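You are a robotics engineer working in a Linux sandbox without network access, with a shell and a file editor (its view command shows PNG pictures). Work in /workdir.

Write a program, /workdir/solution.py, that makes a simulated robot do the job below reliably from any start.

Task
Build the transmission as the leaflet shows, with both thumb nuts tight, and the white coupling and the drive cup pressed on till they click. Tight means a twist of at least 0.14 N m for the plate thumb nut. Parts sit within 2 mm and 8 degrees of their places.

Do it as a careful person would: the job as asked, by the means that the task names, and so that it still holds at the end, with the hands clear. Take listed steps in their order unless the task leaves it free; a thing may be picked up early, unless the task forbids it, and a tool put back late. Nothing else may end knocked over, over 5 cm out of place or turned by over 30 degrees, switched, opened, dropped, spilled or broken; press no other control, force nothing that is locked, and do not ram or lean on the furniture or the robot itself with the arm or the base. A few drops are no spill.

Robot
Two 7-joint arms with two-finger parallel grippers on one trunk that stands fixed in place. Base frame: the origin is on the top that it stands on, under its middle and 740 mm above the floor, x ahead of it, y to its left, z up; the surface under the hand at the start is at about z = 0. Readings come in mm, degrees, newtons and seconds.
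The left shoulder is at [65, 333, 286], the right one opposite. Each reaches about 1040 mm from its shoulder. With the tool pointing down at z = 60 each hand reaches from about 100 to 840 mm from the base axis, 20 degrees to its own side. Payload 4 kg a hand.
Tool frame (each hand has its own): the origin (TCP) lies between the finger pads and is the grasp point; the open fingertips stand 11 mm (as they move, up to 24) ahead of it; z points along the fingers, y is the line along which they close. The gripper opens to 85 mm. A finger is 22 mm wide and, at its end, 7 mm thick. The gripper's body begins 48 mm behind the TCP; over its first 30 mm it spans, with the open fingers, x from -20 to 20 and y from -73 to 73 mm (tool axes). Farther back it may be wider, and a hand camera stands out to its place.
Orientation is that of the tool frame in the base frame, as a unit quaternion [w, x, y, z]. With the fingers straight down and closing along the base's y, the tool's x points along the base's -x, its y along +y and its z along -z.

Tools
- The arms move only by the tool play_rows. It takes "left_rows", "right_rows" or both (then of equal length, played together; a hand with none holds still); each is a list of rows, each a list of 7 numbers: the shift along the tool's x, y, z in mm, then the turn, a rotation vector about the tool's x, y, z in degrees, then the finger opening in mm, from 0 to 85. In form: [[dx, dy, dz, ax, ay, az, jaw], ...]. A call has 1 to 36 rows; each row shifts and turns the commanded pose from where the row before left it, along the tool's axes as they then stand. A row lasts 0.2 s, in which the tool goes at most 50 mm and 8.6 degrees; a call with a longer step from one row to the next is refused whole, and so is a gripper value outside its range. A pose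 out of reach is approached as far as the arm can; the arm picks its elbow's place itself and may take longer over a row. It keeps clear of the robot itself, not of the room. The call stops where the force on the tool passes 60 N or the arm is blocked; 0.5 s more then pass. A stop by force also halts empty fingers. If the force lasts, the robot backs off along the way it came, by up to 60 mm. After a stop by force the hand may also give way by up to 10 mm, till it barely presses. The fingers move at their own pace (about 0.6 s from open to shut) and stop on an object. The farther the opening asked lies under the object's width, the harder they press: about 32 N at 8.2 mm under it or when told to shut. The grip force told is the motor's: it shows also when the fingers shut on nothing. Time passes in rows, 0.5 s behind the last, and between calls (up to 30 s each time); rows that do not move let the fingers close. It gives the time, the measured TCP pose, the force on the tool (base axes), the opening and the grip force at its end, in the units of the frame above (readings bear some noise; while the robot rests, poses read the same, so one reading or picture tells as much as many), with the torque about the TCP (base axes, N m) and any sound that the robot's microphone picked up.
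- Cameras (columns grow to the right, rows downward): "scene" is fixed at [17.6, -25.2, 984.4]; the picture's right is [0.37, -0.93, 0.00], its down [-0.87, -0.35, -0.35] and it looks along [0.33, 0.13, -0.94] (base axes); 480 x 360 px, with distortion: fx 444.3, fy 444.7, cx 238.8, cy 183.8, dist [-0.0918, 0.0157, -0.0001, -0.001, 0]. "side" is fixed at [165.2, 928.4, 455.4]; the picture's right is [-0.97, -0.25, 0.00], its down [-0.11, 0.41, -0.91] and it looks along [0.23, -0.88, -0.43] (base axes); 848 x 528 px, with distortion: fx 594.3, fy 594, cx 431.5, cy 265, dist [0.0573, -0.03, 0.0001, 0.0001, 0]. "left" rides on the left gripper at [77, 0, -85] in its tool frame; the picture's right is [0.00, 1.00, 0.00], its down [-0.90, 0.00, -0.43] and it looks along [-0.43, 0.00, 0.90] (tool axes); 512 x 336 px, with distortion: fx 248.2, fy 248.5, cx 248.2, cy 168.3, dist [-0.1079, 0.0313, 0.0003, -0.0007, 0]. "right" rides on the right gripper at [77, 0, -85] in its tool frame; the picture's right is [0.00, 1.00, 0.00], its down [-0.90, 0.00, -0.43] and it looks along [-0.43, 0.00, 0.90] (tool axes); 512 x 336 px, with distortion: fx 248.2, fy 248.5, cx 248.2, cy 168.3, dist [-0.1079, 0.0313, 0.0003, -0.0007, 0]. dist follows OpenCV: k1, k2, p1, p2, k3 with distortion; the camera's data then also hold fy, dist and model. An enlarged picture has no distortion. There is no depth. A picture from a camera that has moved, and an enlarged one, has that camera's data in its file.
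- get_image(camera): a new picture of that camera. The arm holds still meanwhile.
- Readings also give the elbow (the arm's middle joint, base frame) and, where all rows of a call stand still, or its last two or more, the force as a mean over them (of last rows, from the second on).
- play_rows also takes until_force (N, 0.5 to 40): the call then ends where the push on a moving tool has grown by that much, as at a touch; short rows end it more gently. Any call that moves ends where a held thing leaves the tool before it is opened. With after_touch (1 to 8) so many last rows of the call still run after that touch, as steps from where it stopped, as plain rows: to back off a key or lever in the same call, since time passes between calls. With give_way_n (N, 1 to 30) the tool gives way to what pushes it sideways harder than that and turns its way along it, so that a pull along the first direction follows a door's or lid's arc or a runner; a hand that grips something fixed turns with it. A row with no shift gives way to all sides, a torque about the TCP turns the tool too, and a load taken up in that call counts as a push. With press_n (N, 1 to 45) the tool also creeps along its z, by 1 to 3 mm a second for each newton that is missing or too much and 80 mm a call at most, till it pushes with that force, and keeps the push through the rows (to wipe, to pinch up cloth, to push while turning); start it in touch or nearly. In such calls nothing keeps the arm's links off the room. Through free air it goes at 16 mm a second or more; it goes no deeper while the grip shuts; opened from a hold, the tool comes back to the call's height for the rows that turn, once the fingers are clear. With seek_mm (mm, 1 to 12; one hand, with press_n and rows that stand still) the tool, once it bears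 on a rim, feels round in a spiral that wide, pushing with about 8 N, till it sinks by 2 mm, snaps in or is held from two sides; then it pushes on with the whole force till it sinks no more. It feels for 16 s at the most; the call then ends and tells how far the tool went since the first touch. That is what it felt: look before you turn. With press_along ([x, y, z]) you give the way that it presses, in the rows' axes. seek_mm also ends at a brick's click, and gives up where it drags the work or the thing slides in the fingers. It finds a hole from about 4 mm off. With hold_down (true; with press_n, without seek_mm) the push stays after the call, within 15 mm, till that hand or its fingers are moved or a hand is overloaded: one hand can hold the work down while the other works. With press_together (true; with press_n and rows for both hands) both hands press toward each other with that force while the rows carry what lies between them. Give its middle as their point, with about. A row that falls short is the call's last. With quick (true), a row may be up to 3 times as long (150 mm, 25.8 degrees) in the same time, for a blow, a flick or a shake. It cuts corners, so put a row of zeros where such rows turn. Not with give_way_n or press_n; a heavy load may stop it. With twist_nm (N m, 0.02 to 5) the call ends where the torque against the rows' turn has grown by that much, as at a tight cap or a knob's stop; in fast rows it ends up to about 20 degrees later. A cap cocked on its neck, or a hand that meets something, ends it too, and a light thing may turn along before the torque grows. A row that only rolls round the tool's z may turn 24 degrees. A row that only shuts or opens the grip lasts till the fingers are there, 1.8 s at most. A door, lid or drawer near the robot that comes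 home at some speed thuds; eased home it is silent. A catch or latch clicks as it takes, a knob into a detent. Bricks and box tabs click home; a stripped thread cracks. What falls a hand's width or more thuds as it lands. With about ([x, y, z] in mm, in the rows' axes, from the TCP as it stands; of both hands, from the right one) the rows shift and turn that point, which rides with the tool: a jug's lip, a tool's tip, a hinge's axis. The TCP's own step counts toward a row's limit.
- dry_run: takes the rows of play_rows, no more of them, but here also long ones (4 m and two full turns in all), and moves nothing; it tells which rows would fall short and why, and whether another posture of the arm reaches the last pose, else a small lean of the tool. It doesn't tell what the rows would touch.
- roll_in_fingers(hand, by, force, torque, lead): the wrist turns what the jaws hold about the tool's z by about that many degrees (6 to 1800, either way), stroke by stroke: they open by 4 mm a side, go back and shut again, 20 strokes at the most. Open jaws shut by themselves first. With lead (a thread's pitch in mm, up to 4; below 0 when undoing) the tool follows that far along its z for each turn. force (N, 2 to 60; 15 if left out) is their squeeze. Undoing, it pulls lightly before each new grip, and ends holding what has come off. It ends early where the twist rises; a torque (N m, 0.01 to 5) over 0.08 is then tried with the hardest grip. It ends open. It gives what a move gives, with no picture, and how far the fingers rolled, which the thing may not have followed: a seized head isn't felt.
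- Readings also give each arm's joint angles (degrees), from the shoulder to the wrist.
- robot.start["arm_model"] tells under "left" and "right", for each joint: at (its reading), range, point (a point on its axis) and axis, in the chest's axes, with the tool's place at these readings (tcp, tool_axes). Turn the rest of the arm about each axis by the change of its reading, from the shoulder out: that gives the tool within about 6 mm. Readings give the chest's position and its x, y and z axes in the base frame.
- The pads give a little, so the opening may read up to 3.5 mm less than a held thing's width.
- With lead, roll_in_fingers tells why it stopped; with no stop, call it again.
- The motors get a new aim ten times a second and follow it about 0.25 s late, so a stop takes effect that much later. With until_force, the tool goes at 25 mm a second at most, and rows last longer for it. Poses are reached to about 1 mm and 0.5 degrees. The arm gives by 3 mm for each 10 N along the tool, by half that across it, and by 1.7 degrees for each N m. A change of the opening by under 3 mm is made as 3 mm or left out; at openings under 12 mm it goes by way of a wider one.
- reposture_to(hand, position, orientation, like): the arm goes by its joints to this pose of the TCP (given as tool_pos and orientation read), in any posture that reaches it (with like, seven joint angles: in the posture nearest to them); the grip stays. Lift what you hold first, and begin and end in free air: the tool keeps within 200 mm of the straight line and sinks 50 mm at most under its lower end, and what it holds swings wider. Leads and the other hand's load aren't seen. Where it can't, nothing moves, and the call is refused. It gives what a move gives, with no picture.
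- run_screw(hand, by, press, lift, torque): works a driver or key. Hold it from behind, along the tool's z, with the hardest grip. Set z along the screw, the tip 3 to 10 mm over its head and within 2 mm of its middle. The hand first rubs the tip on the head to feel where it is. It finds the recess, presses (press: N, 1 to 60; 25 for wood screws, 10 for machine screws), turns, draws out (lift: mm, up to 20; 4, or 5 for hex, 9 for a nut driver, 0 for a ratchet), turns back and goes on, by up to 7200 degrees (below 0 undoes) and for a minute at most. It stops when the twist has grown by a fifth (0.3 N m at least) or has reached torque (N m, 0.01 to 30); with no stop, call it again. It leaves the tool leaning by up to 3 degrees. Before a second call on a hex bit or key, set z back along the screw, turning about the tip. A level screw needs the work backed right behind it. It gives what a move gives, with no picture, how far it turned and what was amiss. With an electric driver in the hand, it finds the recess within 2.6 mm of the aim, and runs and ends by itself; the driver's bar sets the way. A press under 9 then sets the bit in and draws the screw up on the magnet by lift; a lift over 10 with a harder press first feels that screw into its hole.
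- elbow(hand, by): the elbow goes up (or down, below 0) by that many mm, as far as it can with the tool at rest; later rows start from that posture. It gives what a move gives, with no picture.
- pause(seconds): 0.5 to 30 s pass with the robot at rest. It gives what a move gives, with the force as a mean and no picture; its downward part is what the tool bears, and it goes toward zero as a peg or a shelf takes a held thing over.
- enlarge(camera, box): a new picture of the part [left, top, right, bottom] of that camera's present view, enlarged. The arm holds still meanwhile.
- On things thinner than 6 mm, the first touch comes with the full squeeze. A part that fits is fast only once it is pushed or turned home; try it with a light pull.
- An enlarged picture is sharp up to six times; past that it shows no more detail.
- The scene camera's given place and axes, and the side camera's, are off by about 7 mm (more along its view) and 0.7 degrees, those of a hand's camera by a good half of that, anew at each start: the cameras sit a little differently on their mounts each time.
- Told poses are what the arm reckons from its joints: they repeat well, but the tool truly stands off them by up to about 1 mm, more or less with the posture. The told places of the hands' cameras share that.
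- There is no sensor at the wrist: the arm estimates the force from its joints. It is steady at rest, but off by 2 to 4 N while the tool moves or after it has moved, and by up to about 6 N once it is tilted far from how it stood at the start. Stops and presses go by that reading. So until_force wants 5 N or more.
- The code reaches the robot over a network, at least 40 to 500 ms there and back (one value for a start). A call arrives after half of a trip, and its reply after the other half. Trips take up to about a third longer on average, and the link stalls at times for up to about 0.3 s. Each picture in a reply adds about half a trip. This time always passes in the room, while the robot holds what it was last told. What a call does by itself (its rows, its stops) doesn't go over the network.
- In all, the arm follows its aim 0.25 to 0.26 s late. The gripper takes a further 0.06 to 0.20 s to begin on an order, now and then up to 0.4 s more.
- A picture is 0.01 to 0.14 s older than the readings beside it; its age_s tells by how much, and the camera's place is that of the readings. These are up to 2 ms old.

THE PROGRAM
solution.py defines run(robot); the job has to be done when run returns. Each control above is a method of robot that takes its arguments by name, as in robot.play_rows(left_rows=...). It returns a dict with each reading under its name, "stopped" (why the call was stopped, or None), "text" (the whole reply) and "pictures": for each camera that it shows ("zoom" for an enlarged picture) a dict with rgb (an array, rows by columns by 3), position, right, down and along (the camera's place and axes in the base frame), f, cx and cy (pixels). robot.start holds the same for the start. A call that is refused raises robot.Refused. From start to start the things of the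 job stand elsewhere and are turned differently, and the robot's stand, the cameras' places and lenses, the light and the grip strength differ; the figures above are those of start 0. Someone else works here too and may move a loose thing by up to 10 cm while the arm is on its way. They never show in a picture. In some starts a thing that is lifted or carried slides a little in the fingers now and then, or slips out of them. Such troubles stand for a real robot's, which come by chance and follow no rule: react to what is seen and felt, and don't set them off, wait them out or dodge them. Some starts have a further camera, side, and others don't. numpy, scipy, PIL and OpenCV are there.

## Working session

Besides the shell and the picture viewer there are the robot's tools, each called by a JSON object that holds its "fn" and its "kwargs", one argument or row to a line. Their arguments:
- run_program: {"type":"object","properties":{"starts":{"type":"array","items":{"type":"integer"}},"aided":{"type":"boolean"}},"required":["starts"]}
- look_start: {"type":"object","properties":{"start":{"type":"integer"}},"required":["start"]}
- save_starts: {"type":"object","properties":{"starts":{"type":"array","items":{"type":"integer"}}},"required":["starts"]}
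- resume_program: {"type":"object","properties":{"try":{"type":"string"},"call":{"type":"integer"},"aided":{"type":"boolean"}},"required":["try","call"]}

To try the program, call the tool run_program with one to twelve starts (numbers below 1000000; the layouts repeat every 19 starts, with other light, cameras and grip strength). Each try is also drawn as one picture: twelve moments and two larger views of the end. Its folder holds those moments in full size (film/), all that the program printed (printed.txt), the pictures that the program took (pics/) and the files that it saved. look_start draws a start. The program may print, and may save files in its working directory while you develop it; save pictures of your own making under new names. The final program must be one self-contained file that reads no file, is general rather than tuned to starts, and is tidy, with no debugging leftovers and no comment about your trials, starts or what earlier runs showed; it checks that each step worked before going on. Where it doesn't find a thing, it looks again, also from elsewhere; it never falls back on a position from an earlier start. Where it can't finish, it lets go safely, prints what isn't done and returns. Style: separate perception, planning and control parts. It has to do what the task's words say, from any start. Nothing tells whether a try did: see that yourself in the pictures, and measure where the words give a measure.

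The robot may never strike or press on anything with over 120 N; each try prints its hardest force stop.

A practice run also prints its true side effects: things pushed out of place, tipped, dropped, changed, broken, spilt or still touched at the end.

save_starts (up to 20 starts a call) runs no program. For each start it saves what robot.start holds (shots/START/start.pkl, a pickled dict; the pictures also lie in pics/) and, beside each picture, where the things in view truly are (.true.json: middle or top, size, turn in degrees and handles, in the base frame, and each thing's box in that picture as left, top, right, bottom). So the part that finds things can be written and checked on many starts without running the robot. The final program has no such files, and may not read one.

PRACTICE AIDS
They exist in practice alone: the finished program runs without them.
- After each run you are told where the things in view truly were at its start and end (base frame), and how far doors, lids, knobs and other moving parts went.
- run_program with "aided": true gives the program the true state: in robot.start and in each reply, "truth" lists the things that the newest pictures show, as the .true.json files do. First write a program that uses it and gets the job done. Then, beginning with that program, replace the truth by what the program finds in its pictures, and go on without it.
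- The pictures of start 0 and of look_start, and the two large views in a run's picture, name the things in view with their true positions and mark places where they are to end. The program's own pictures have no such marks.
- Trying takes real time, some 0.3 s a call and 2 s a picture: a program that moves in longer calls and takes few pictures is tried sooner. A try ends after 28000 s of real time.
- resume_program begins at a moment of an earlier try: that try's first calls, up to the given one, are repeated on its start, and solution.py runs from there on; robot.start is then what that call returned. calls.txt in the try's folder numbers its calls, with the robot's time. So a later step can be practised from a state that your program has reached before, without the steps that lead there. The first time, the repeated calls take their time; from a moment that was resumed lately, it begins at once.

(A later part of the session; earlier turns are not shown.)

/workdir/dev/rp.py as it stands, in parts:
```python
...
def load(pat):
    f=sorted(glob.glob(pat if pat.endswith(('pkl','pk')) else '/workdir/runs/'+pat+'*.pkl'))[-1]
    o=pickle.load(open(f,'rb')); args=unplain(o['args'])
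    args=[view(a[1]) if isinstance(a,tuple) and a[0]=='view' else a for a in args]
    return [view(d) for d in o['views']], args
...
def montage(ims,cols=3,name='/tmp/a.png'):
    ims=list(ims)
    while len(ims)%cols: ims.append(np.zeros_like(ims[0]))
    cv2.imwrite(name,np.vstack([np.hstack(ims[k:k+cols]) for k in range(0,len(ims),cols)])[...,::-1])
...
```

```bash
cd /workdir; cat src/g_arm.py; cat dev/t_debug.py; cat dev/t_drop.py; cat dev/mk.py
```

```text
# ======================================================================================
# Control: one arm
# ======================================================================================

TOUCH = 6.0  # N; the least push that the arm tells from its own friction


class Link:
    """The calls to the robot, the newest readings and the sounds heard lately."""

    def __init__(self, robot):
        self.robot, self.readings, self.heard = robot, dict(robot.start), ""

    def call(self, control, **arguments):
        try:
            reply = getattr(self.robot, control)(**arguments)
        except self.robot.Refused as refusal:
            raise Trouble(f"{control} was refused: {refusal}") from None
        self.readings.update(reply)
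        self.heard += str(reply.get("heard") or "")
        return reply


class Arm:
    """One arm. Its moves are reckoned from the commanded pose, about which friction scatters the true one."""

    def __init__(self, link, hand):
        self.link, self.hand = link, hand
        start = link.robot.start
        self.chain, self.camera = Chain(start, hand), Camera(start["pictures"][hand], self.told)
        self.aim, self.samples = self.pose, 1
        self.jaw = min(self.opening, FULL_OPENING)
        self.load = None  # the held part, with its pose in the tool's frame

    def reading(self, name):
        return np.array(self.link.readings[f"{self.hand}_{name}"], float)

    @property
    def told(self):
        rotation = Rotation.from_quat(np.roll(self.reading("orientation"), -1))
        return frame(rotation.as_matrix(), self.reading("tool_pos"))

    @property
    def pose(self):
        return shift(*self.camera.bias) @ self.told

    @property
    def joints(self):
        return self.reading("joint angles")

    @property
    def opening(self):
        return float(self.reading("grip_width"))

    def riders(self, tool=np.eye(4)):
        """The fingers and the held part."""
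        fingers = Solid(finger_shape(self.opening), tool)
        return [fingers, part_at(self.load.kind, tool @ self.load.pose)] if self.load else [fingers]

    def outline(self):
        """Points on the hand and the held part, in the tool's frame."""
        points = [hand_points(round(min(self.opening, FULL_OPENING)))[::4]]
        points += [apply(self.load.pose, self.load.shape.edges[::5, :3])] if self.load else []
        return np.vstack(points)

    def arrive(self, goal=None):
        """Averages the measured pose into the commanded one; without a goal, the two are taken to agree."""
        if goal is None or np.linalg.norm((self.pose - goal)[:3, 3]) > 2:
            self.aim, self.samples = self.pose, 1
        else:
            self.samples = min(self.samples + 1, 5)
            self.aim = goal @ twist(untwist(inverse(goal) @ self.pose) / self.samples)

    def play(self, rows, **options):
        rows = [[float(value) for value in row] + [float(self.jaw)] for row in rows]
        return self.link.call("play_rows", **{f"{self.hand}_rows": rows}, **options)

    def move(self, goal, stride=40.0, **options):
        """Goes straight to a pose. Returns why the move was stopped, or None."""
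        whole = untwist(inverse(self.aim) @ goal)
        count = max(1, math.ceil(max(np.linalg.norm(whole[:3]) / stride, np.linalg.norm(whole[3:]) / 8)))
        poses = [twist(whole * k / count) for k in range(count + 1)]
        rows = [untwist(inverse(a) @ b) for a, b in zip(poses, poses[1:])]
        stops = (self.play(rows[first:first + 36], **options)["stopped"] for first in range(0, count, 36))
        stopped = next(filter(None, stops), None)
        self.arrive(None if stopped else goal)
        return stopped

    def go(self, goal, stride=40.0):
        """Goes straight to a pose through free air."""
        if stopped := self.move(goal, stride):
            raise Trouble(f"the {self.hand} arm was stopped: {stopped}")

    def rise(self, height, stride=25.0):
        self.go(shift(z=height) @ self.aim, stride)

    def clear(self):
        """Goes straight up till the hand and its load are over everything on the table."""
        height = TRAVEL_HEIGHT - apply(self.aim, self.outline())[:, 2].min()
        if height > 1:
            self.rise(height, 15)

    def feel(self, goal, stride=2.0):
        """Goes straight to a pose, or till it touches something. Returns whether it did."""
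        return bool(self.move(goal, stride, until_force=TOUCH))

    def press(self, force, rows=np.zeros((3, 6)), **options):
        """Pushes straight down with a force through the rows."""
        reply = self.play(rows, press_n=force, press_along=(-self.pose[2, :3]).tolist(), **options)
        self.arrive()
        return reply

    def swing(self, goal, joints):
        """Goes to a pose by the joints."""
        quaternion = np.roll(Rotation.from_matrix(goal[:3, :3]).as_quat(), 1)
        reply = self.link.call("reposture_to", hand=self.hand, position=(goal[:3, 3] - self.camera.bias).tolist(),
                               orientation=quaternion.tolist(), like=joints.tolist())
        self.samples = 1
        self.arrive(goal)
        if reply["stopped"]:
            raise Trouble(f"the {self.hand} arm was stopped: {reply['stopped']}")

    def roll(self, degrees, torque):
        """Screws what is between the fingers on. Returns whether it got tight."""
        reply = self.link.call("roll_in_fingers", hand=self.hand, by=degrees, force=15, torque=torque, lead=PITCH)
        self.arrive()
        if reply["stopped"] and "torque asked" not in reply["stopped"]:
            raise Trouble(f"the turning was stopped: {reply['stopped']}")
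        return bool(reply["stopped"])

    def set_jaw(self, opening):
        self.jaw = min(max(opening, 0.0), FULL_OPENING)
        self.play([np.zeros(6)])

    def picture(self, box, see_load=False):
        reply = self.link.call("enlarge", camera=self.hand, box=[int(round(value)) for value in box])
        self.camera.learn(reply["pictures"]["zoom"], self.told)
        view = View(reply["pictures"]["zoom"], self.camera)
        view.blockers = self.riders(view.tool)[:1 if see_load else None]
        return view

    def look_at(self, points, see_load=False):
        return self.picture(self.camera.box_around(points, self.pose), see_load)


# ======================================================================================
# Control: both arms, travel and looking round
# ======================================================================================

SURVEY_BOXES = ((80, 0, 256, 116), (240, 0, 416, 116), (80, 104, 256, 220), (240, 104, 416, 220))


class Crew:
    """Both arms, of which one works while the other is parked."""

    def __init__(self, robot, scene):
        self.link, self.scene = Link(robot), scene
        self.arms = {hand: Arm(self.link, hand) for hand in COLUMNS}
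        self.busy = None

    def room(self, hand, without=None):
        other = next(arm for arm in self.arms.values() if arm.hand != hand)
        return Room(self.scene, hand, self.arms[hand].chain, arm_solids(other.chain, PARKED), without)

    def postures(self):
        return {hand: arm.joints if hand == self.busy else PARKED for hand, arm in self.arms.items()}

    def begin(self):
        """Lifts both hands high over the table and parks the right one."""
        for arm in self.arms.values():
            arm.rise(max(0, 330 - arm.aim[2, 3]))
        self.swing(self.arms["right"], PARKED)
        self.busy = "left"

    def engage(self, hand):
        if self.busy != hand:
            self.park()
        self.busy = hand
        return self.arms[hand]

    def park(self):
        if self.busy:
            arm = self.arms[self.busy]
            self.travel(arm, arm.chain.forward(PARKED)[0], PARKED)
        self.busy = None

    def swing(self, arm, joints, goal=None, splits=2):
        """Goes straight in the joints' space, in two halves where the whole way is refused."""
        goal, start = arm.chain.forward(joints)[0] if goal is None else goal, arm.joints
        try:
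            arm.swing(goal, joints)
        except Trouble:
            if not splits or abs(arm.joints - start).max() > 0.5:
                raise
            self.swing(arm, (start + joints) / 2, None, splits - 1)
            self.swing(arm, joints, goal, splits - 1)

    def travel(self, arm, goal, joints):
        *vias, _ = self.room(arm.hand).route(arm.joints, joints, arm.outline())
        for via in vias:
            self.swing(arm, via)
        if abs(joints - arm.joints).max() < 25:
            arm.go(goal, 30)
        else:
            self.swing(arm, joints, goal)

    def visit(self, arm, poses):
        """Goes to each of the poses at which the arm can stand, and yields there."""
        for pose in poses:
            joints = self.room(arm.hand).stand(pose, arm.outline())
            if joints is not None:
                self.travel(arm, pose, joints)
                yield pose

    def survey(self, hand, poses):
        arm = self.engage(hand)
        arm.set_jaw(FULL_OPENING)
        return [arm.picture(box) for _ in self.visit(arm, poses) for box in SURVEY_BOXES]

    def sides(self, place):
        """The hand that can best look at a place from three sides, and its poses."""
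        choices = {}
        for hand, arm in self.arms.items():
            room, poses = self.room(hand), search_poses(arm.camera, place)
            choices[hand] = [pose for pose in poses if room.stand(pose, hand_points(FULL_OPENING)) is not None][:3]
        return max(choices.items(), key=lambda choice: (len(choice[1]), choice[0] == self.busy))

    def survey_round(self, place):
        return self.survey(*self.sides(place))

    def close_up(self, points):
        hand, poses = self.sides(points.mean(0))
        arm = self.engage(hand)
        return [arm.look_at(points) for _ in self.visit(arm, poses)]

    def look(self, arm, hover, points):
        """Two close views of points, from poses near a hover pose."""
        scene = self.scene
        hiders = [solid for solid in scene.fixtures() + scene.loose if solid.distance(points.mean(0)) > 5]
        poses = lookouts(self.room(arm.hand), arm.camera, hover, arm.outline(), arm.riders(), hiders, points)
        return [arm.look_at(points) for _ in self.visit(arm, poses)]

# ---- development harness ----
import pickle, time, sys, os, base64, zlib
np.set_printoptions(precision=2, suppress=True, linewidth=200)
DBG = dict(n=0, calls=0, link=None, log=[])
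def _t(): return DBG['link'].readings.get('t', 0) if DBG['link'] else 0
def say(*a): print(f'[{DBG["calls"]} t{_t():.0f}]', *a, flush=True)
def _p(T): return f'{T[:3,3]} lean {lean(T):.1f} hd {heading(T):.1f}'
_call = Link.call
def call(self, control, **a):
    DBG['link'] = self; DBG['calls'] += 1
    try: r = _call(self, control, **a)
    except Trouble as e:
        say('REFUSED', e); raise
    h = a.get('hand') or a.get('camera') or ('left' if 'left_rows' in a else 'right')
    if r.get('heard') or (r.get('stopped') and 'until_force' not in a) or control == 'roll_in_fingers': say('  ..', control, r.get('fingers rolled', ''), r.get('heard') or '', str(r.get('stopped'))[:90])
    if control != 'enlarge':
        o = {k: v for k, v in a.items() if k not in ('left_rows', 'right_rows', 'hand', 'like', 'orientation', 'position', 'press_along')}
        rows = a.get(h + '_rows')
        extra = {k: v for k, v in r.items() if not k.startswith(('left', 'right', 'chest')) and k not in ('t', 'text', 'pictures', 'truth', 'arm_model') and v is not None}
        DBG['log'].append(f"{DBG['calls']} t{_t():.1f} {control} {h} {np.sum(rows,0)[:6] if rows else ''} {rows[0][6] if rows else ''} {o} -> {np.array(r[h+'_tool_pos'])} F{np.array(r[h+'_ft_force'])} M{np.array(r[h+'_ft_torque'])} w{r[h+'_grip_width']} {extra}")
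    return r
Link.call = call
def _tr(name, p):
    T = DBG['link'].readings.get('truth') or []
    c = [t for t in T if 'centre' in t and np.linalg.norm(np.array(t['centre']) - p) < 12]
    return ' '.join(f"truth[{t['name']} d{p - np.array(t['centre'])} tilt{t.get('tilt')}]" for t in c)
def _keep(v): return dict(mount=v.camera.mount, jpg=cv2.imencode('.png', v.rgb)[1], f=v.focal, centre=v.centre, told=v.told, corr=v.camera.correction, wood=v.camera.wood, blockers=v.blockers)
def _save(tag, views, items, args=None):
    DBG['n'] += 1; ims = []
    for v in views[:4]:
        im = v.rgb.copy()
        for sh, pose, col, hid in items:
            if pose is None: continue
            p, _, _ = v.outline(sh, pose, hid)
            for x, y in v.project(p): im[int(round(y)), int(round(x))] = col
        ims.append(cv2.resize(im, (512, 336)))
    cv2.imwrite(f'd{DBG["n"]:03d}_{tag}.jpg', np.hstack(ims)[..., ::-1], [cv2.IMWRITE_JPEG_QUALITY, 92])
    if args is not None: pickle.dump(dict(views=[_keep(v) for v in views], args=args), open(f'd{DBG["n"]:03d}_{tag}.pkl', 'wb'))
    return f'd{DBG["n"]:03d}'
def _plain(o):
    if isinstance(o, Part): return ('part', o.kind.name, o.pose, o.score)
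    if isinstance(o, Solid): return ('solid', o.shape.boxes, o.shape.cylinders, o.pose)
    if isinstance(o, Scene): return ('scene', {k: _plain(v) for k, v in o.__dict__.items()})
    if isinstance(o, Slot): return ('slot', o.name, {k: v for k, v in o.__dict__.items() if k not in ('kind', 'host')})
    if isinstance(o, Kind): return ('kind', o.name)
    if isinstance(o, View): return ('view', _keep(o))
    if isinstance(o, list): return [_plain(x) for x in o]
    return o
def _unplain(o):
    K = {k.name: k for k in (*ROUND_KINDS, PLATE, BASE)}
    if isinstance(o, list): return [_unplain(x) for x in o]
    if not (isinstance(o, tuple) and isinstance(o[0], str)): return o
    if o[0] == 'part': return part_at(K[o[1]], o[2], o[3])
    if o[0] == 'solid': return Solid(Shape(boxes=o[1], cylinders=o[2]), o[3])
    if o[0] == 'scene': return Scene(**{k: _unplain(v) for k, v in o[1].items()})
    if o[0] == 'slot':
        s = [s for s in leaflet_steps() if s.name == o[1]][0]
        for k in o[2]:
            if k not in ('x', 'z', 'mouth'): setattr(s, k, o[2][k])
        return s
    if o[0] == 'kind': return K[o[1]]
    return o
_keep0 = _keep
def _keep(v): d = _keep0(v); d['blockers'] = _plain(list(d['blockers'])); return d
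_seat = find_seat
def found_quiet(): return sys._getframe(3).f_code.co_name == 'find_in_empty_slots'
G, M = (0, 255, 0), (255, 0, 255)
def wrap(name):
    def deco(after):
        f = globals()[name]
        def g(*a, **k):
            t0 = time.process_time(); before = _plain([x for x in a if not (isinstance(x, list) and x and isinstance(x[0], View)) and not callable(x) and not isinstance(x, Camera)])
            r = f(*a, **k); after(r, before, f'{time.process_time()-t0:.1f}s', *a); return r
        globals()[name] = g
    return deco
@wrap('find_again')
def _(r, b, dt, part, views, scene):
    say('  again', part.kind.name, _save('again', views, [(part.shape, r and r.pose, G, ())], b), dt, r and f'{_p(r.pose)} moved {r.middle - part.middle} s{r.score:.2f} {_tr(0, r.middle)}')
@wrap('find_base_again')
def _(r, b, dt, views, scene, *more):
    say('  base', _save('base', views, [(BASE.shape, r and r.pose, G, ())], b), dt, r and f'{_p(r.pose)} moved {(r.pose - scene.base)[:3,3]} s{r.score:.2f}')
@wrap('find_seat')
def _(r, b, dt, slot, views, scene):
    if len(views) > 2: say('  seat', _save('seat', views[-1:], [(BASE.shape, r @ inverse(slot.pose(np.eye(4))), G, ())], b), 'vs base', (r - slot.pose(scene.base))[:3, 3], 'alone', (_seat(slot, views[-1:], scene) - r)[:3, 3])
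@wrap('find_in_hand')
def _(r, b, dt, kind, expected, tool, views, *more):
    d = inverse(tool) @ r.pose; e = inverse(tool) @ expected
    say('  hand', _save('hand', views, [(kind.shape, expected, M, ()), (kind.shape, r.pose, G, ())], b), dt, 'foot', d[:3, 3], 'change', (d - e)[:3, 3], untwist(d @ inverse(e))[3:], f's{r.score:.2f}')
@wrap('find_in_slot')
def _(r, b, dt, slot, views, scene):
    if found_quiet(): return
    say('  slot', _save('slot', views, [(slot.kind.shape, r.pose, G, ())], b), dt, slot.kind.name, 'misfit', np.array(misfit(r, slot.pose(scene.base))), f's{r.score:.2f} {_tr(0, r.middle)}')
@wrap('plan_transfer')
def _(r, b, dt, scene, slot, *more):
    if r is None: return say('NO PLAN', slot.name, dt)
    say('PLAN', slot.name, dt, r.hand, 'from', r.part.middle, f'lean {lean(r.part.pose):.0f} tilt {r.grip.tilt} w {r.grip.width} open {r.pick.opening} cost {r.cost:.1f}', '' if r.slot else 'RELAY')
@wrap('calibrate')
def _(r, b, dt, camera, views, *more):
    say('  cal', _save('cal', views, [(BASE.shape, r, G, ())]), len(views), _p(r), untwist(camera.correction), 'mount', camera.mount[:3,3], 'bias', camera.bias)
@wrap('still_there')
def _(r, b, dt, part, views, last, hiders):
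    say('  there', r, f'{part.pose[:3,3]} {agreement(part.shape, part.pose, [last], hiders):.2f}/{agreement(part.shape, part.pose, views, hiders):.2f}', _save('there', [last], [(part.shape, part.pose, G, ())], b))
@wrap('plan_drag')
def _(r, b, dt, scene, part, *more):
    say('DRAG', part.kind.name, dt, r.hand, part.middle, r.way, r.grip.tilt)
@wrap('plan_visit')
def _(r, b, dt, scene, slot, *more):
    say('VISIT', slot.name, dt, r.hand)
@wrap('look_over')
def _(r, b, dt, scene, views, *more):
    DBG['n'] += 1
    old = [x[2][:3, 3] for x in b[0][1]['loose']]
    new = [p for p in scene.loose if all(np.linalg.norm(p.pose[:3, 3] - o) > 4 for o in old)]
    say('  over', f'd{DBG["n"]:03d}', dt, len(views), 'views; missing', [k.name for k in (*ROUND_KINDS, PLATE) if scene.missing(k)], 'new', ' '.join(f"{p.kind.name} {p.middle.round()} L{lean(p.pose):.0f} s{p.score:.2f} {'T' if _tr(0, p.middle) else ''};" for p in new))
    pickle.dump(dict(views=[_keep(v) for v in views], args=b), open(f'd{DBG["n"]:03d}_over.pkl', 'wb'))
_over = Handling.over
def over(self, seat):
    r = _over(self, seat)
    if DBG.get('lastover') != DBG['calls']: say('  touch', self.kind.name, f'over {r:.1f}', (self.arm.pose @ self.arm.load.pose - seat)[:2, 3], 'F', self.arm.reading('ft_force'))
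    DBG['lastover'] = DBG['calls']
    return r
Handling.over = over
_step = Job.step
def step(self, slot):
    c = self.crew
    st = dict(scene=_plain(self.scene), busy=c.busy, calls=DBG['calls'], start={k: v for k, v in DBG['start'].items() if k in ('arm_model', 'chest position')},
              arms={h: dict(corr=a.camera.correction, wood=a.camera.wood, pairs=a.camera.pairs, lens={k: v for k, v in a.camera.lens.items() if k != 'rgb'}, jaw=a.jaw) for h, a in c.arms.items()})
    pickle.dump(st, open(f'state{DBG["calls"]:04d}.pkl', 'wb'))
    try: return _step(self, slot)
    except Trouble as e:
        DBG.setdefault('troubles', []).append(f'{DBG["calls"]}:{slot.name}:{str(e)[:70]}'); raise
Job.step = step
_run = run
def run(robot):
    try:
        DBG['start'] = robot.start
        if STATE:
            st = pickle.loads(zlib.decompress(base64.b64decode(STATE))); DBG['calls'] = st['calls']
            robot.start.update(st['start'])
            robot.start['pictures'] = {h: dict(a['lens'], rgb=np.zeros((336, 512, 3), np.uint8)) for h, a in st['arms'].items()}
            job = Job(robot); job.scene.__dict__.update(_unplain(st['scene']).__dict__); job.crew.busy = st['busy']; DBG['link'] = job.crew.link
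            for h, a in job.crew.arms.items():
                d = st['arms'][h]; a.camera.correction, a.camera.wood, a.camera.pairs, a.jaw = d['corr'], d['wood'], d['pairs'][:-1], d['jaw']
                T, C = d['pairs'][-1]; a.camera.learn(dict(right=C[:3,0], down=C[:3,1], along=C[:3,2], position=C[:3,3]), T); a.arrive()
            try: job.build()
            except (Trouble, GiveUp) as e: print('Giving up', e)
            job.finish()
        else: _run(robot)
    finally:
        print(' ' * 2500); print('TROUBLES', len(DBG.get('troubles', [])), DBG.get('troubles', [])[:8], f'cpu {time.process_time():.0f}')
        open('log.txt', 'w').write('\n'.join(DBG['log']) + '\n')

# ---- forced drops (practice only) ----
import random
DROP = dict(rng=None, left=None, rate=RATE, kinds=KINDS, done={})
_take = Handling.take
def take(self, pose):
    if DROP['rng'] is None: DROP['rng'] = random.Random(int(DBG['start']['pictures']['scene']['rgb'].sum()) + SEED if 'scene' in DBG['start']['pictures'] else SEED)
    r = DROP['rng']; key = self.slot.name if self.slot else None
    DROP['left'] = None
    if key and key not in DROP['done']:
        DROP['done'][key] = 1
        if r.random() < DROP['kinds'].get(self.kind.name, DROP['rate']): DROP['left'] = r.choice(WHEN)
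    return _take(self, pose)
Handling.take = take
def _drop(arm):
    DROP['left'] = None; j = arm.jaw
    say('FORCED DROP', arm.load.kind.name, arm.riders(arm.pose)[1].middle)
    arm.set_jaw(arm.opening + 4); arm.set_jaw(j); arm.arrive()
    raise Trouble('forced drop')
_go, _sw = Arm.go, Arm.swing
def _due(arm):
    if arm.load is None or DROP['left'] is None: return False
    DROP['left'] -= 1
    return DROP['left'] < 0
def go(self, goal, stride=40.0):
    if _due(self):
        _go(self, self.aim @ twist(DROP['rng'].uniform(0.2, 1) * untwist(inverse(self.aim) @ goal)), stride); _drop(self)
    return _go(self, goal, stride)
def swing(self, goal, joints):
    if _due(self):
        q = self.joints + DROP['rng'].uniform(0.3, 1) * (joints - self.joints); _sw(self, self.chain.forward(q)[0], q); _drop(self)
    return _sw(self, goal, joints)
Arm.go, Arm.swing = go, swing
import sys, glob, zlib, base64
src='\n\n'.join(open(f).read().strip('\n')+'\n' for f in sorted(glob.glob('/workdir/src/*.py')))
if len(sys.argv)>1 and sys.argv[1]=='final': open('/workdir/solution.py','w').write(src); sys.exit()
st=''; extra=''
for a in sys.argv[1:]:
    if a.endswith('.pkl'): st=base64.b64encode(zlib.compress(open(a,'rb').read())).decode()
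    elif a.endswith('.py'): extra+=open(a).read()
open('/workdir/solution.py','w').write(src+f'\nSTATE={st!r}\n'+open('/workdir/dev/t_debug.py').read()+extra)
```

```bash
cd /workdir; cat dev/ed.py; cat dev/rp.py; cat dev/show.py; grep -n "" runs/020_start56/printed.txt | grep -n -i -E "coupling|pop|snap|stopped|force" | tail -60 | cut -c1-220
```

```text
A,B,C,D,E,F,G,H=['/workdir/src/'+n for n in ('a_head.py','b_kit.py','c_see.py','d_scene.py','e_plan.py','f_grasp.py','g_arm.py','h_job.py')]
T='/workdir/dev/t_debug.py'
def sub(f, old, new, count=1):
    s=open(f).read()
    assert old in s, (f, old)
    open(f,'w').write(s.replace(old,new,count))
def between(f, start, end, new):
    s=open(f).read(); a=s.index(start); b=s.index(end,a+1) if end else len(s)
    open(f,'w').write(s[:a]+new+s[b:])
# replay helpers: load debug pkls
import sys, pickle, glob, os, time
sys.path.insert(0,'/tmp')
_src=''.join(open(f).read() for f in sorted(glob.glob('/workdir/src/*.py')))
_dbg=open('/workdir/dev/t_debug.py').read()
_dbg=_dbg[_dbg.index('def _plain'):_dbg.index('_keep0 =')]
open('/tmp/sol_all.py','w').write(_src+_dbg.replace('_plain','plain').replace('_unplain','unplain'))
from sol_all import *
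import sol_all
np.set_printoptions(precision=2,suppress=True,linewidth=180)
class Cam:
    def __init__(s,d): s.correction,s.wood,s.mount=d['corr'],d['wood'],d['mount']
def view(d):
    t=d['told']; v=View(dict(rgb=cv2.imdecode(d['jpg'],1),f=d['f'],cx=d['centre'][0],cy=d['centre'][1],right=t[:3,0],down=t[:3,1],along=t[:3,2],position=t[:3,3]),Cam(d),unplain(d['blockers']))
    return v
def load(pat):
    f=sorted(glob.glob(pat if pat.endswith(('pkl','pk')) else '/workdir/runs/'+pat+'*.pkl'))[-1]
    o=pickle.load(open(f,'rb')); args=unplain(o['args'])
    args=[view(a[1]) if isinstance(a,tuple) and a[0]=='view' else a for a in args]
    return [view(d) for d in o['views']], args
def draw(v,items,hid=()):
    im=v.rgb.copy()
    for sh,pose,col in items:
        for x,y in v.project(v.outline(sh,pose,hid)[0]): im[int(round(y)),int(round(x))]=col
    return cv2.resize(im,(512,336))
def montage(ims,cols=3,name='/tmp/a.png'):
    ims=list(ims)
    while len(ims)%cols: ims.append(np.zeros_like(ims[0]))
    cv2.imwrite(name,np.vstack([np.hstack(ims[k:k+cols]) for k in range(0,len(ims),cols)])[...,::-1])
def pp(p): return None if p is None else f'{p.kind.name} {p.middle.round(1)} L{lean(p.pose):.0f} s{p.score:.2f}'
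import cv2,numpy as np,sys,glob
# usage: show.py cols files...   (tiles of 512x336)
cols=int(sys.argv[1]); tiles=[]
for a in sys.argv[2:]:
    for f in sorted(glob.glob(a if '.' in a.split('/')[-1] else a+'*.jpg')):
        im=cv2.imread(f)
        parts=[im[:,k:k+512] for k in range(0,im.shape[1],512)] if f.endswith('jpg') and im.shape[0]==336 else [cv2.resize(im,(512,336))]
        for t in parts:
            t=t.copy(); cv2.putText(t,f.split('/')[-1][:14],(4,16),0,.55,(0,255,255),1); tiles.append(t)
while len(tiles)%cols: tiles.append(np.zeros_like(tiles[0]))
cv2.imwrite('/tmp/a.png',np.vstack([np.hstack(tiles[k:k+cols]) for k in range(0,len(tiles),cols)]))
3:3:[73 t121]   over d003 70.1s 32 views; missing [] new upper plate [ 346. -201.   19.] L0 s0.84 T; thumb nut [ 223. -316.    6.] L0 s0.73 T; bearing [191. 326.  18.] L0 s0.67 T; bearing [243. 326.  17.] L0 s0.64 T; bea
19:19:[121 t215] FORCED DROP bearing [262.47  43.35 102.6 ]
21:21:lower idler bearing: forced drop
38:38:[185 t305] FORCED DROP bearing [343.16  12.98 104.27]
40:40:lower axle bearing: forced drop
57:57:[250 t404] FORCED DROP small gear [272.4  107.97 126.68]
58:58:small gear: forced drop
199:199:[665 t1300]   .. play_rows  snap None
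202:202:[671 t1304] PLAN coupling 3.8s left from [ 172.87 -285.15   13.9 ] lean 0 tilt -15 w 16 open 32 cost 4.8 
203:203:[676 t1319]   again coupling d147 0.1s [ 173.58 -283.58    7.02] lean 0.0 hd -0.0 moved [0.71 1.56 0.08] s0.67 truth[motor coupling d[-0.42  1.41 -1.03] tilt0]
209:209:[694 t1340]   touch coupling over 5.7 [ 0.16 -0.3 ] F [0.1 1.  4.4]
210:210:[695 t1341]   touch coupling over 5.3 [ 0.29 -0.55] F [-0.8  0.6  6.8]
211:211:[697 t1343] VISIT coupling 0.8s left
213:213:[702 t1349]   slot d154 0.1s coupling misfit [0.44 6.86 3.3 ] s0.46 truth[motor coupling d[-0.67  1.8   0.36] tilt3]
214:214:[707 t1356]   .. play_rows  snap None
216:216:[713 t1360]   slot d156 0.1s coupling misfit [2.07 0.75 0.45] s0.38 truth[motor coupling d[0.27 2.92 2.17] tilt0]
217:217:coupling: the coupling is not in its place
218:218:[713 t1360] PLAN coupling 1.0s left from [298.27  74.92  76.17] lean 0 tilt 0 w 16 open 32 cost 0.1 
219:219:[718 t1365]   again coupling d157 0.1s [298.18  74.72  68.11] lean 0.5 hd -88.8 moved [-0.1  -0.25 -1.12] s0.51 truth[motor coupling d[0.16 2.67 1.06] tilt0]
221:221:[725 t1372]   .. play_rows  pop None
226:226:[736 t1381]   touch coupling over 5.9 [ 0.52 -0.03] F [ 1.  -0.6  3.9]
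227:227:[737 t1382]   touch coupling over 4.9 [ 0.59 -0.16] F [ 0.3 -0.6  7.4]
228:228:[739 t1385] VISIT coupling 0.9s left
230:230:[744 t1389]   slot d164 0.1s coupling misfit [2.13 7.84 2.48] s0.38 truth[motor coupling d[0.12 1.8  0.05] tilt3]
231:231:coupling: the coupling is not in its place
232:232:[744 t1389] PLAN coupling 1.5s left from [298.12  74.8   82.05] lean 3 tilt 0 w 16 open 32 cost 0.1 
233:233:[749 t1395]   again coupling d165 0.9s [298.06  73.55  73.79] lean 2.8 hd -88.8 moved [-0.06 -0.91 -1.32] s0.47 truth[motor coupling d[ 0.06  0.89 -1.27] tilt3]
239:239:[767 t1411]   touch coupling over 4.8 [ 0.39 -0.69] F [1.4 1.1 4.5]
240:240:[768 t1412]   touch coupling over 4.6 [ 0.49 -0.19] F [1.3 0.9 6.8]
241:241:[770 t1415] VISIT coupling 0.8s left
243:243:[775 t1419]   slot d172 0.1s coupling misfit [ 4.08 -0.37  3.88] s0.12 
244:244:coupling: the coupling is not in its place
246:246:[791 t1439]   over d174 34.7s 12 views; missing [] new coupling [314.  92.  72.] L179 s0.35 T;
247:247:[797 t1488]   again coupling d175 1.0s [314.26  92.04  78.65] lean 179.5 hd 175.2 moved [-0.04 -0.11  0.01] s0.48 truth[motor coupling d[-0.74  0.98  1.7 ] tilt180]
248:248:[797 t1488] PLAN coupling 53.2s left from [314.26  91.98  71.7 ] lean 179 tilt 140 w 16 open 32 cost 16.7 RELAY
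249:249:[802 t1523]   again coupling d176 0.9s [314.62  92.03  78.45] lean 178.4 hd -180.0 moved [ 0.54  0.09 -0.2 ] s0.51 truth[motor coupling d[-0.2   1.07  1.5 ] tilt180]
253:253:[817 t1552] PLAN coupling 6.2s left from [ 260. -140.   15.] lean 90 tilt 60 w 16 open 32 cost 12.5 RELAY
254:254:[823 t1566]   again coupling d180 0.4s [ 253.91 -137.35   14.88] lean 90.6 hd -0.2 moved [ 0.85  2.4  -0.2 ] s0.51 truth[motor coupling d[-1.15  1.4  -0.2 ] tilt90]
258:258:[834 t1584]   .. reposture_to   stopped (left hand): the force on the tool passed its limit at 62 N (the readings are from
260:260:coupling: the left arm was stopped: stopped (left hand): the force on the tool passed its limit at 62 N (the readings are from after the stop); the commanded pose is now the measured one
261:261:[842 t1598] PLAN coupling 5.2s left from [ 260.52 -137.94   15.18] lean 95 tilt 60 w 16 open 32 cost 12.3 RELAY
262:262:[847 t1608]   again coupling d184 0.5s [ 254.09 -136.81   16.07] lean 96.8 hd -2.1 moved [0.45 0.74 0.08] s0.53 truth[motor coupling d[-0.02  1.8   0.25] tilt96]
267:267:[864 t1637] PLAN coupling 0.7s left from [ 260.   -200.     13.95] lean 0 tilt 0 w 16 open 32 cost 0.0 
268:268:[870 t1648]   again coupling d188 0.1s [ 260.66 -199.78    7.32] lean 0.0 hd 120.0 moved [0.66 0.22 0.32] s0.64 truth[motor coupling d[-0.34  1.22 -0.73] tilt0]
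273:273:coupling: the base is no longer where it was
277:277:[906 t1693] PLAN coupling 1.4s left from [ 260.63 -199.75   13.95] lean 0 tilt 0 w 16 open 32 cost 0.0 
278:278:[911 t1702]   again coupling d196 0.1s [ 259.87 -200.19    7.35] lean 0.1 hd 105.0 moved [-0.76 -0.43  0.35] s0.67 truth[motor coupling d[-0.13  1.82 -0.7 ] tilt0]
284:284:[930 t1722]   touch coupling over 5.7 [ 0.55 -0.86] F [ 1.6 -1.   3.5]
285:285:[931 t1723]   touch coupling over 4.9 [ 0.65 -0.86] F [1.  0.4 6.8]
286:286:[933 t1726] VISIT coupling 0.9s left
288:288:[938 t1730]   slot d203 0.1s coupling misfit [0.86 7.87 4.25] s0.52 truth[motor coupling d[-1.13  1.28 -0.43] tilt4]
290:290:[948 t1740]   slot d205 0.1s coupling misfit [0.74 4.6  0.33] s0.48 truth[motor coupling d[-0.07  1.86  0.8 ] tilt0]
291:291:coupling: the coupling is not fast yet
292:292:[948 t1740] VISIT coupling 1.0s left
294:294:[953 t1745]   slot d207 0.1s coupling misfit [1.22 5.11 0.52] s0.40 truth[motor coupling d[-0.54  2.43  1.07] tilt0]
295:295:[958 t1752]   .. play_rows  snap None
297:297:[963 t1755]   slot d209 0.1s coupling misfit [0.83 0.46 0.11] s0.46 truth[motor coupling d[-1.23  1.73  0.52] tilt0]
300:300:TROUBLES 9 ['124:lower idler bearing:forced drop', '188:lower axle bearing:forced drop', '253:small gear:forced drop', '713:coupling:the coupling is not in its place', '744:coupling:the coupling is not in its pla
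```

```bash
cd /workdir; for r in runs/017_start*; do echo "$r: $(grep -E "touch coupling|coupling misfit" $r/printed.txt | sed -E 's/.*touch coupling over ([-0-9.]+) .*F \[.* ([-0-9.]+) ?\]/T\1(F\2)/; s/.*misfit (\[[^]]*\]).*/\1/' | tr '\n' ' ')"; done; echo; for r in runs/020_start*; do echo "$r: $(grep -E "touch coupling|coupling misfit" $r/printed.txt | sed -E 's/.*touch coupling over ([-0-9.]+) .*F \[.* ([-0-9.]+) ?\]/T\1(F\2)/; s/.*misfit (\[[^]]*\]).*/\1/' | tr '\n' ' ' | cut -c1-260)"; done
```

```text
runs/017_start39: T6.0(F1.9) T2.6(F7.6) [0.2  4.57 0.44] [0.06 0.19 0.58] 
runs/017_start41: T5.5(F5.1) T2.7(F3.3) [0.46 3.84 0.17] [ 0.44 -0.47  0.29] 
runs/017_start42: T5.5(F2.2) T2.0(F6.7) [0.18 3.74 0.62] [0.06 0.15 0.68] 
runs/017_start43: T5.6(F3.) T2.3(F4.2) [0.55 4.49 0.3 ] [ 0.5  -0.14  0.94] 
runs/017_start45: T5.6(F0.8) T1.6(F8.6) [0.55 4.39 0.45] [0.96 0.22 2.73] 
runs/017_start46: T4.1(F0.9) [0.24 5.16 0.71] [0.43 0.48 0.18] 
runs/017_start47: T5.9(F2.5) T2.4(F7.2) [0.68 4.54 0.07] [ 0.23 -0.38  0.99] 
runs/017_start48: T5.4(F1.6) T3.1(F1.1) [0.65 3.44 1.07] [ 0.59 -0.82  0.53] 
runs/017_start49: T5.4(F2.9) T1.5(F8.9) [0.17 4.35 0.45] [0.03 0.29 0.22] 
runs/017_start50: T5.6(F4.2) T2.6(F8.2) [0.59 2.91 0.31] [ 0.22 -0.55  0.31] 
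runs/017_start51: T5.9(F2.8) T2.0(F9.7) [0.29 4.14 0.53] [ 0.3  -0.29  0.75] 
runs/017_start52: T5.5(F3.) T-0.1(F2.4) [0.98 1.43 5.64] [ 0.5  -0.33  0.44] 

runs/020_start53: 
runs/020_start54: T4.9(F1.4) T4.2(F7.6) [1.01 7.42 3.7 ] [0.8  0.36 2.57] 
runs/020_start55: T5.1(F2.1) T4.6(F7.) [3.05 0.06 3.48] 
runs/020_start56: T5.7(F4.4) T5.3(F6.8) [0.44 6.86 3.3 ] [2.07 0.75 0.45] T5.9(F3.9) T4.9(F7.4) [2.13 7.84 2.48] T4.8(F4.5) T4.6(F6.8) [ 4.08 -0.37  3.88] T5.7(F3.5) T4.9(F6.8) [0.86 7.87 4.25] [0.74 4.6  0.33] [1.22 5.11 0.52] [0.83 0.46 0.11] 
runs/020_start57: T6.0(F1.2) T5.5(F6.7) T6.1(F1.4) T5.2(F7.3) [1.03 8.74 5.72] T4.7(F2.1) T4.0(F6.5) [1.25 8.36 3.37] [0.52 0.6  1.22] 
runs/020_start58: 
runs/020_start59: T5.4(F2.7) T4.8(F7.4) [1.15 8.45 6.65] [0.44 0.49 0.58] 
runs/020_start60: 
runs/020_start61: 
runs/020_start62: 
runs/020_start63: T6.5(F2.3) T5.4(F7.6) [1.38 8.88 3.32] T4.4(F3.4) T3.6(F7.7) [4.69 0.69 2.7 ] T6.2(F1.7) T5.4(F7.6) [1.44 7.16 3.57] [ 1.07 -0.53  1.82] 
runs/020_start64: 
```

```bash
cd /workdir; for r in runs/017_start* runs/020_start*; do echo "$r: $(grep -E "touch drive|cup misfit" $r/printed.txt | sed -E 's/.*touch drive cup over ([-0-9.]+) .*F \[.* ([-0-9.]+) ?\]/T\1(F\2)/; s/.*misfit (\[[^]]*\]).*/\1/' | tr '\n' ' '| cut -c1-200)"; done; for r in runs/017_start4[0-5] runs/020_start*; do echo "$r: $(grep -E "touch thumb|nut misfit" $r/printed.txt | sed -E 's/.*touch thumb nut over ([-0-9.]+) .*F \[.* ([-0-9.]+) ?\]/T\1/; s/.*misfit (\[[^]]*\]).*/\1/' | tr '\n' ' '| cut -c1-200)"; done
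```

```text
runs/017_start39: T1.4(F0.5) [0.5  1.89 0.77] [0.07 1.01 0.83] 
runs/017_start41: T2.2(F4.7) [0.22 0.94 1.56] [0.83 0.15 1.36] 
runs/017_start42: T1.7(F4.2) [0.16 1.73 1.16] [0.3  1.2  1.06] 
runs/017_start43: T1.7(F0.7) [0.43 1.97 0.64] [0.37 1.01 0.91] 
runs/017_start45: T2.0(F1.1) [0.17 2.19 0.59] [0.33 1.09 0.76] 
runs/017_start46: T1.8(F1.7) [0.73 2.39 0.74] [0.98 1.29 2.18] 
runs/017_start47: T2.5(F1.6) [0.53 1.26 4.9 ] [0.8  0.25 2.16] 
runs/017_start48: T1.8(F0.5) [0.6  1.94 0.83] [0.47 0.77 0.35] 
runs/017_start49: T1.8(F2.3) [0.57 1.96 1.85] [0.08 0.7  0.86] 
runs/017_start50: T2.6(F-0.4) [0.2  2.63 0.46] [0.17 1.   1.15] 
runs/017_start51: T1.7(F2.9) [0.87 2.47 2.38] [0.25 0.88 0.69] 
runs/017_start52: T2.0(F2.3) [0.58 2.22 0.71] [0.28 0.87 0.79] 
runs/020_start53: 
runs/020_start54: T2.2(F1.5) [0.33 1.76 0.13] [0.33 0.72 0.31] 
runs/020_start55: T1.7(F1.7) [0.62 1.88 0.39] [0.99 0.32 0.26] 
runs/020_start56: T2.3(F2.) [0.64 2.71 0.25] [0.5  1.44 2.02] 
runs/020_start57: T1.8(F2.3) [0.27 2.11 2.92] [0.42 0.78 0.9 ] 
runs/020_start58: 
runs/020_start59: [0.95 2.21 0.17] [0.71 1.01 0.62] 
runs/020_start60: 
runs/020_start61: 
runs/020_start62: 
runs/020_start63: T2.1(F1.2) [0.59 2.17 1.2 ] [0.42 0.98 0.74] 
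runs/020_start64: 
runs/017_start41: T5.4 T4.5 [0.1  4.86 1.49] [ 0.11 -0.44  0.45] T5.5 T5.0 [0.39 6.06 0.54] [0.22 0.05 0.84] 
runs/017_start42: T5.1 T4.8 [0.77 5.12 0.67] [ 0.87 -0.65  0.91] T5.4 T4.6 T5.3 T4.2 T5.0 T3.4 T4.3 T3.1 T4.0 [3.9  0.85 0.3 ] T5.5 T4.9 [0.37 5.57 1.27] [ 0.67 -0.39  0.94] 
runs/017_start43: T5.4 T4.9 [0.61 5.66 0.76] [0.56 0.4  0.76] T6.2 T4.4 [0.57 5.36 1.5 ] [0.44 0.22 1.5 ] 
runs/017_start45: T5.4 T3.8 [0.68 5.34 1.42] [0.6  0.04 2.2 ] T5.1 T4.1 [0.63 5.64 1.8 ] [0.4  0.17 1.69] 
runs/020_start53: 
runs/020_start54: T5.6 T5.6 [0.25 5.9  1.18] [ 0.03 -0.25  1.55] T6.0 T6.0 [0.3  4.95 0.96] [0.38 0.25 1.32] 
runs/020_start55: T5.7 T5.7 [0.99 3.09 1.47] [ 0.5  -0.69  1.44] T5.5 T5.5 [0.67 5.43 1.33] [ 0.65 -0.13  1.69] 
runs/020_start56: T5.8 T5.7 [0.47 5.99 0.79] [0.41 0.52 0.87] T6.1 T6.0 [1.14 4.38 0.81] [0.21 0.31 1.8 ] 
runs/020_start57: T4.9 T4.9 [0.73 4.57 2.12] [ 0.68 -0.03  3.02] T4.7 T4.7 [0.68 4.77 0.37] [ 0.38 -0.4   1.04] 
runs/020_start58: 
runs/020_start59: T5.4 T5.3 [0.54 4.91 1.26] [ 0.43 -0.25  0.53] T5.7 T5.7 [0.55 5.08 1.63] [ 0.35 -0.1   0.82] 
runs/020_start60: 
runs/020_start61: 
runs/020_start62: 
runs/020_start63: T5.6 T5.6 [0.18 5.42 0.82] [ 0.37 -0.27  1.37] T5.0 T5.0 [0.6  5.8  0.66] [ 0.27 -0.23  0.95] 
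runs/020_start64: T3.0 [ 0.82 -1.43  1.2 ] [ 0.59 -1.17  1.13] [ 0.74 -1.13  1.08] [ 0.84 -1.27  0.81] [ 0.76 -1.11  1.01] [ 0.56 -1.21  0.76] [ 0.61 -1.15  1.42] [ 0.64 -1.35  1.16] [ 0.62 -1.45  1.7 ] [ 0.69 -1.34  1
```

```bash
cd /workdir; grep -n -E "thumb nut|roll_in" runs/020_start64/printed.txt | cut -c1-230 | head -40; tail -25 runs/020_start64/printed.txt | cut -c1-300
```

```text
3:[73 t138]   over d003 48.7s 32 views; missing [] new upper plate [ 348. -303.   19.] L0 s0.89 T; bearing [193. 225.  17.] L0 s0.66 T; bearing [245. 225.  18.] L0 s0.65 T; thumb nut [ 396. -123.    6.] L0 s0.63 T; thumb nut [ 184
157:[596 t1069] PLAN thumb nut at the motor end 1.3s right from [ 396.33 -123.12    6.18] lean 0 tilt 0 w 20 open 36 cost 1.2 
158:[601 t1082]   again thumb nut d120 0.1s [ 396.14 -122.52    0.12] lean 0.0 hd -0.0 moved [-0.18  0.59  0.45] s0.56 truth[plate thumb nut d[ 0.14 -1.52 -0.38] tilt0]
160:thumb nut at the motor end: the thumb nut has been moved
162:[622 t1117]   over d123 1.2s 12 views; missing [] new thumb nut [350. -54.   6.] L0 s0.80 T;
163:[622 t1117] PLAN thumb nut at the motor end 1.0s right from [349.64 -54.08   6.2 ] lean 0 tilt 0 w 20 open 36 cost 0.3 
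164:[627 t1129]   again thumb nut d124 0.1s [349.75 -53.87  -0.11] lean 0.1 hd 0.0 moved [0.11 0.21 0.19] s0.54 truth[plate thumb nut d[-0.26 -1.86 -0.61] tilt0]
167:thumb nut at the motor end: the right arm was stopped: stopped in row 3 (right hand): the held thing left the tool; the commanded pose is now the measured one
169:[651 t1167]   over d127 1.8s 12 views; missing [] new thumb nut [350. -53.   6.] L0 s0.79 T;
170:[651 t1167] PLAN thumb nut at the motor end 1.4s right from [349.78 -53.34   6.28] lean 0 tilt 0 w 20 open 36 cost 0.3 
171:[656 t1180]   again thumb nut d128 0.1s [349.77 -53.33   0.2 ] lean 0.0 hd 0.0 moved [-0.02  0.    0.42] s0.56 truth[plate thumb nut d[-0.23 -1.33 -0.3 ] tilt0]
174:thumb nut at the motor end: the right arm was stopped: stopped in row 6 (right hand): the held thing left the tool; the commanded pose is now the measured one
176:[681 t1211]   over d131 1.8s 12 views; missing [] new thumb nut [355.  -8.   6.] L0 s0.51 T;
177:[681 t1211] PLAN thumb nut at the motor end 1.5s right from [355.15  -8.06   6.18] lean 0 tilt 0 w 20 open 36 cost 0.2 
178:[686 t1222]   again thumb nut d132 0.1s [353.89  -8.03  -3.88] lean 0.0 hd 0.0 moved [-1.26  0.03 -3.56] s0.52 truth[plate thumb nut d[-1.12 -2.03 -4.38] tilt180]
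184:[704 t1242]   touch thumb nut over 3.0 [0.29 0.36] F [ 0.8 -0.9  2. ]
185:[706 t1245] VISIT thumb nut at the motor end 0.5s right
187:[711 t1249]   slot d139 0.1s thumb nut misfit [ 0.82 -1.43  1.2 ] s0.71 truth[plate thumb nut d[-0.44 -0.84 -2.54] tilt180]
188:[715 t1316]   .. roll_in_fingers 940.0  None
189:[716 t1386]   .. roll_in_fingers 900.0  None
190:[717 t1456]   .. roll_in_fingers 900.0  None
191:[718 t1527]   .. roll_in_fingers 900.0  None
193:[725 t1556]   slot d141 0.1s thumb nut misfit [ 0.59 -1.17  1.13] s0.71 truth[plate thumb nut d[-0.58 -1.22 -2.21] tilt180]
194:thumb nut at the motor end: the thumb nut is not fast yet
195:[725 t1556] VISIT thumb nut at the motor end 0.6s right
197:[730 t1561]   slot d143 0.1s thumb nut misfit [ 0.74 -1.13  1.08] s0.74 truth[plate thumb nut d[-0.64 -1.44 -2.15] tilt180]
198:[734 t1629]   .. roll_in_fingers 940.0  None
199:[735 t1699]   .. roll_in_fingers 900.0  None
200:[736 t1769]   .. roll_in_fingers 900.0  None
201:[737 t1840]   .. roll_in_fingers 900.0  None
203:[744 t1856]   slot d145 0.1s thumb nut misfit [ 0.84 -1.27  0.81] s0.67 truth[plate thumb nut d[-0.39 -1.28 -1.59] tilt180]
204:thumb nut at the motor end: the thumb nut is not fast yet
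205:[744 t1856] VISIT thumb nut at the motor end 0.6s right
207:[749 t1862]   slot d147 0.1s thumb nut misfit [ 0.76 -1.11  1.01] s0.71 truth[plate thumb nut d[-0.64 -1.12 -1.74] tilt180]
208:[753 t1929]   .. roll_in_fingers 940.0  None
209:[754 t1999]   .. roll_in_fingers 900.0  None
210:[755 t2070]   .. roll_in_fingers 900.0  None
211:[756 t2140]   .. roll_in_fingers 900.0  None
213:[763 t2170]   slot d149 0.1s thumb nut misfit [ 0.56 -1.21  0.76] s0.73 truth[plate thumb nut d[-0.67 -1.05 -2.08] tilt180]
214:thumb nut at the motor end: the thumb nut is not fast yet
thumb nut at the motor end: the thumb nut is not fast yet
[896 t4334] VISIT thumb nut at the motor end 0.5s right
[901 t4339]   base d178 0.1s [284.02 -81.08  -0.68] lean 0.1 hd -90.0 moved [-0.03 -0.12 -0.67] s0.86
[901 t4339]   slot d179 0.1s thumb nut misfit [ 0.88 -1.03  1.14] s0.70 truth[plate thumb nut d[-0.51 -1.69 -2.2 ] tilt180]
[905 t4406]   .. roll_in_fingers 940.0  None
[906 t4476]   .. roll_in_fingers 900.0  None
[907 t4547]   .. roll_in_fingers 900.0  None
[908 t4617]   .. roll_in_fingers 900.0  None
[915 t4647]   base d180 0.1s [283.99 -81.21  -0.31] lean 0.0 hd -89.9 moved [-0.04 -0.12  0.37] s0.86
[915 t4647]   slot d181 0.1s thumb nut misfit [ 0.56 -1.12  0.54] s0.69 truth[plate thumb nut d[-0.32 -1.68 -1.95] tilt180]
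thumb nut at the motor end: the thumb nut is not fast yet
[915 t4647] VISIT thumb nut at the motor end 0.6s right
[920 t4652]   base d182 0.1s [283.91 -81.09  -0.46] lean 0.1 hd -89.9 moved [-0.08  0.11 -0.15] s0.85
[920 t4652]   slot d183 0.1s thumb nut misfit [ 0.54 -1.13  1.17] s0.71 truth[plate thumb nut d[-0.5  -1.52 -2.06] tilt180]
[924 t4720]   .. roll_in_fingers 940.0  None
[925 t4790]   .. roll_in_fingers 900.0  None
[926 t4860]   .. roll_in_fingers 900.0  None
[927 t4930]   .. roll_in_fingers 900.0  None
[934 t4960]   base d184 0.1s [283.82 -81.03   0.04] lean 0.0 hd -89.9 moved [-0.09  0.06  0.5 ] s0.86
[934 t4960]   slot d185 0.1s thumb nut misfit [ 0.73 -1.11  0.59] s0.70 truth[plate thumb nut d[-0.14 -1.76 -1.57] tilt180]
thumb nut at the motor end: the thumb nut is not fast yet
Giving up: the thumb nut at the motor end can't be fitted
Not done: thumb nut at the motor end, thumb nut at the axle end, drive cup, coupling
                                                                                                                                                                                                                                                                                                            
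TROUBLES 20 ['233:large gear:the right arm was stopped: stopped in row 5 (right hand): the held thi', '297:sleeve at the motor end:forced drop', '399:sleeve at the axle end:the sleeve lies otherwise than it seemed', '405:sleeve at the axle end:the sleeve lies otherwise than it seemed', '432:sleeve a
```

```bash
cd /workdir/dev; cat > /tmp/n1.py <<'E'
from rp import *
ims=[]
for tag in ('020_start64/d124','020_start64/d132','020_start64/d133','020_start64/d125','020_start64/d139'):
    vs,args=load(tag)
    for v in vs[:2]: ims.append(cv2.resize(v.rgb,(512,336))); print(tag, v.rgb.shape)
montage(ims,3)
E
cp /tmp/n1.py n1_.py; python3 n1_.py; sed -n 178,186p ../runs/020_start64/printed.txt | cut -c1-250
```

```text
020_start64/d124 (333, 512, 3)
020_start64/d124 (333, 512, 3)
020_start64/d132 (333, 512, 3)
020_start64/d132 (333, 512, 3)
020_start64/d133 (333, 512, 3)
020_start64/d125 (333, 512, 3)
020_start64/d139 (333, 512, 3)
020_start64/d139 (333, 512, 3)
[686 t1222]   again thumb nut d132 0.1s [353.89  -8.03  -3.88] lean 0.0 hd 0.0 moved [-1.26  0.03 -3.56] s0.52 truth[plate thumb nut d[-1.12 -2.03 -4.38] tilt180]
[689 t1225]   there True [353.95  -8.12  -2.96] 0.51/0.50 d133
[694 t1231]   hand d134 0.1s foot [-0.64  0.06 28.89] change [-0.8   0.06 -0.2 ] [ 0.01  0.06 -0.  ] s0.51
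[698 t1235]   base d135 0.1s [283.97 -81.62   0.28] lean 0.0 hd -90.0 moved [-0.35 -0.19  0.4 ] s0.84
[702 t1238]   hand d136 0.1s foot [-0.76  0.04 28.87] change [-0.12 -0.02 -0.02] [ 0.01 -0.2  -0.  ] s0.51
[702 t1238]   seat d137 vs base [-0.4   0.1  -0.11] alone [0.03 0.02 0.06]
[704 t1242]   touch thumb nut over 3.0 [0.29 0.36] F [ 0.8 -0.9  2. ]
[706 t1245] VISIT thumb nut at the motor end 0.5s right
[711 t1249]   base d138 0.1s [284.21 -81.52  -0.64] lean 0.0 hd -89.8 moved [ 0.24  0.1  -0.93] s0.81
```

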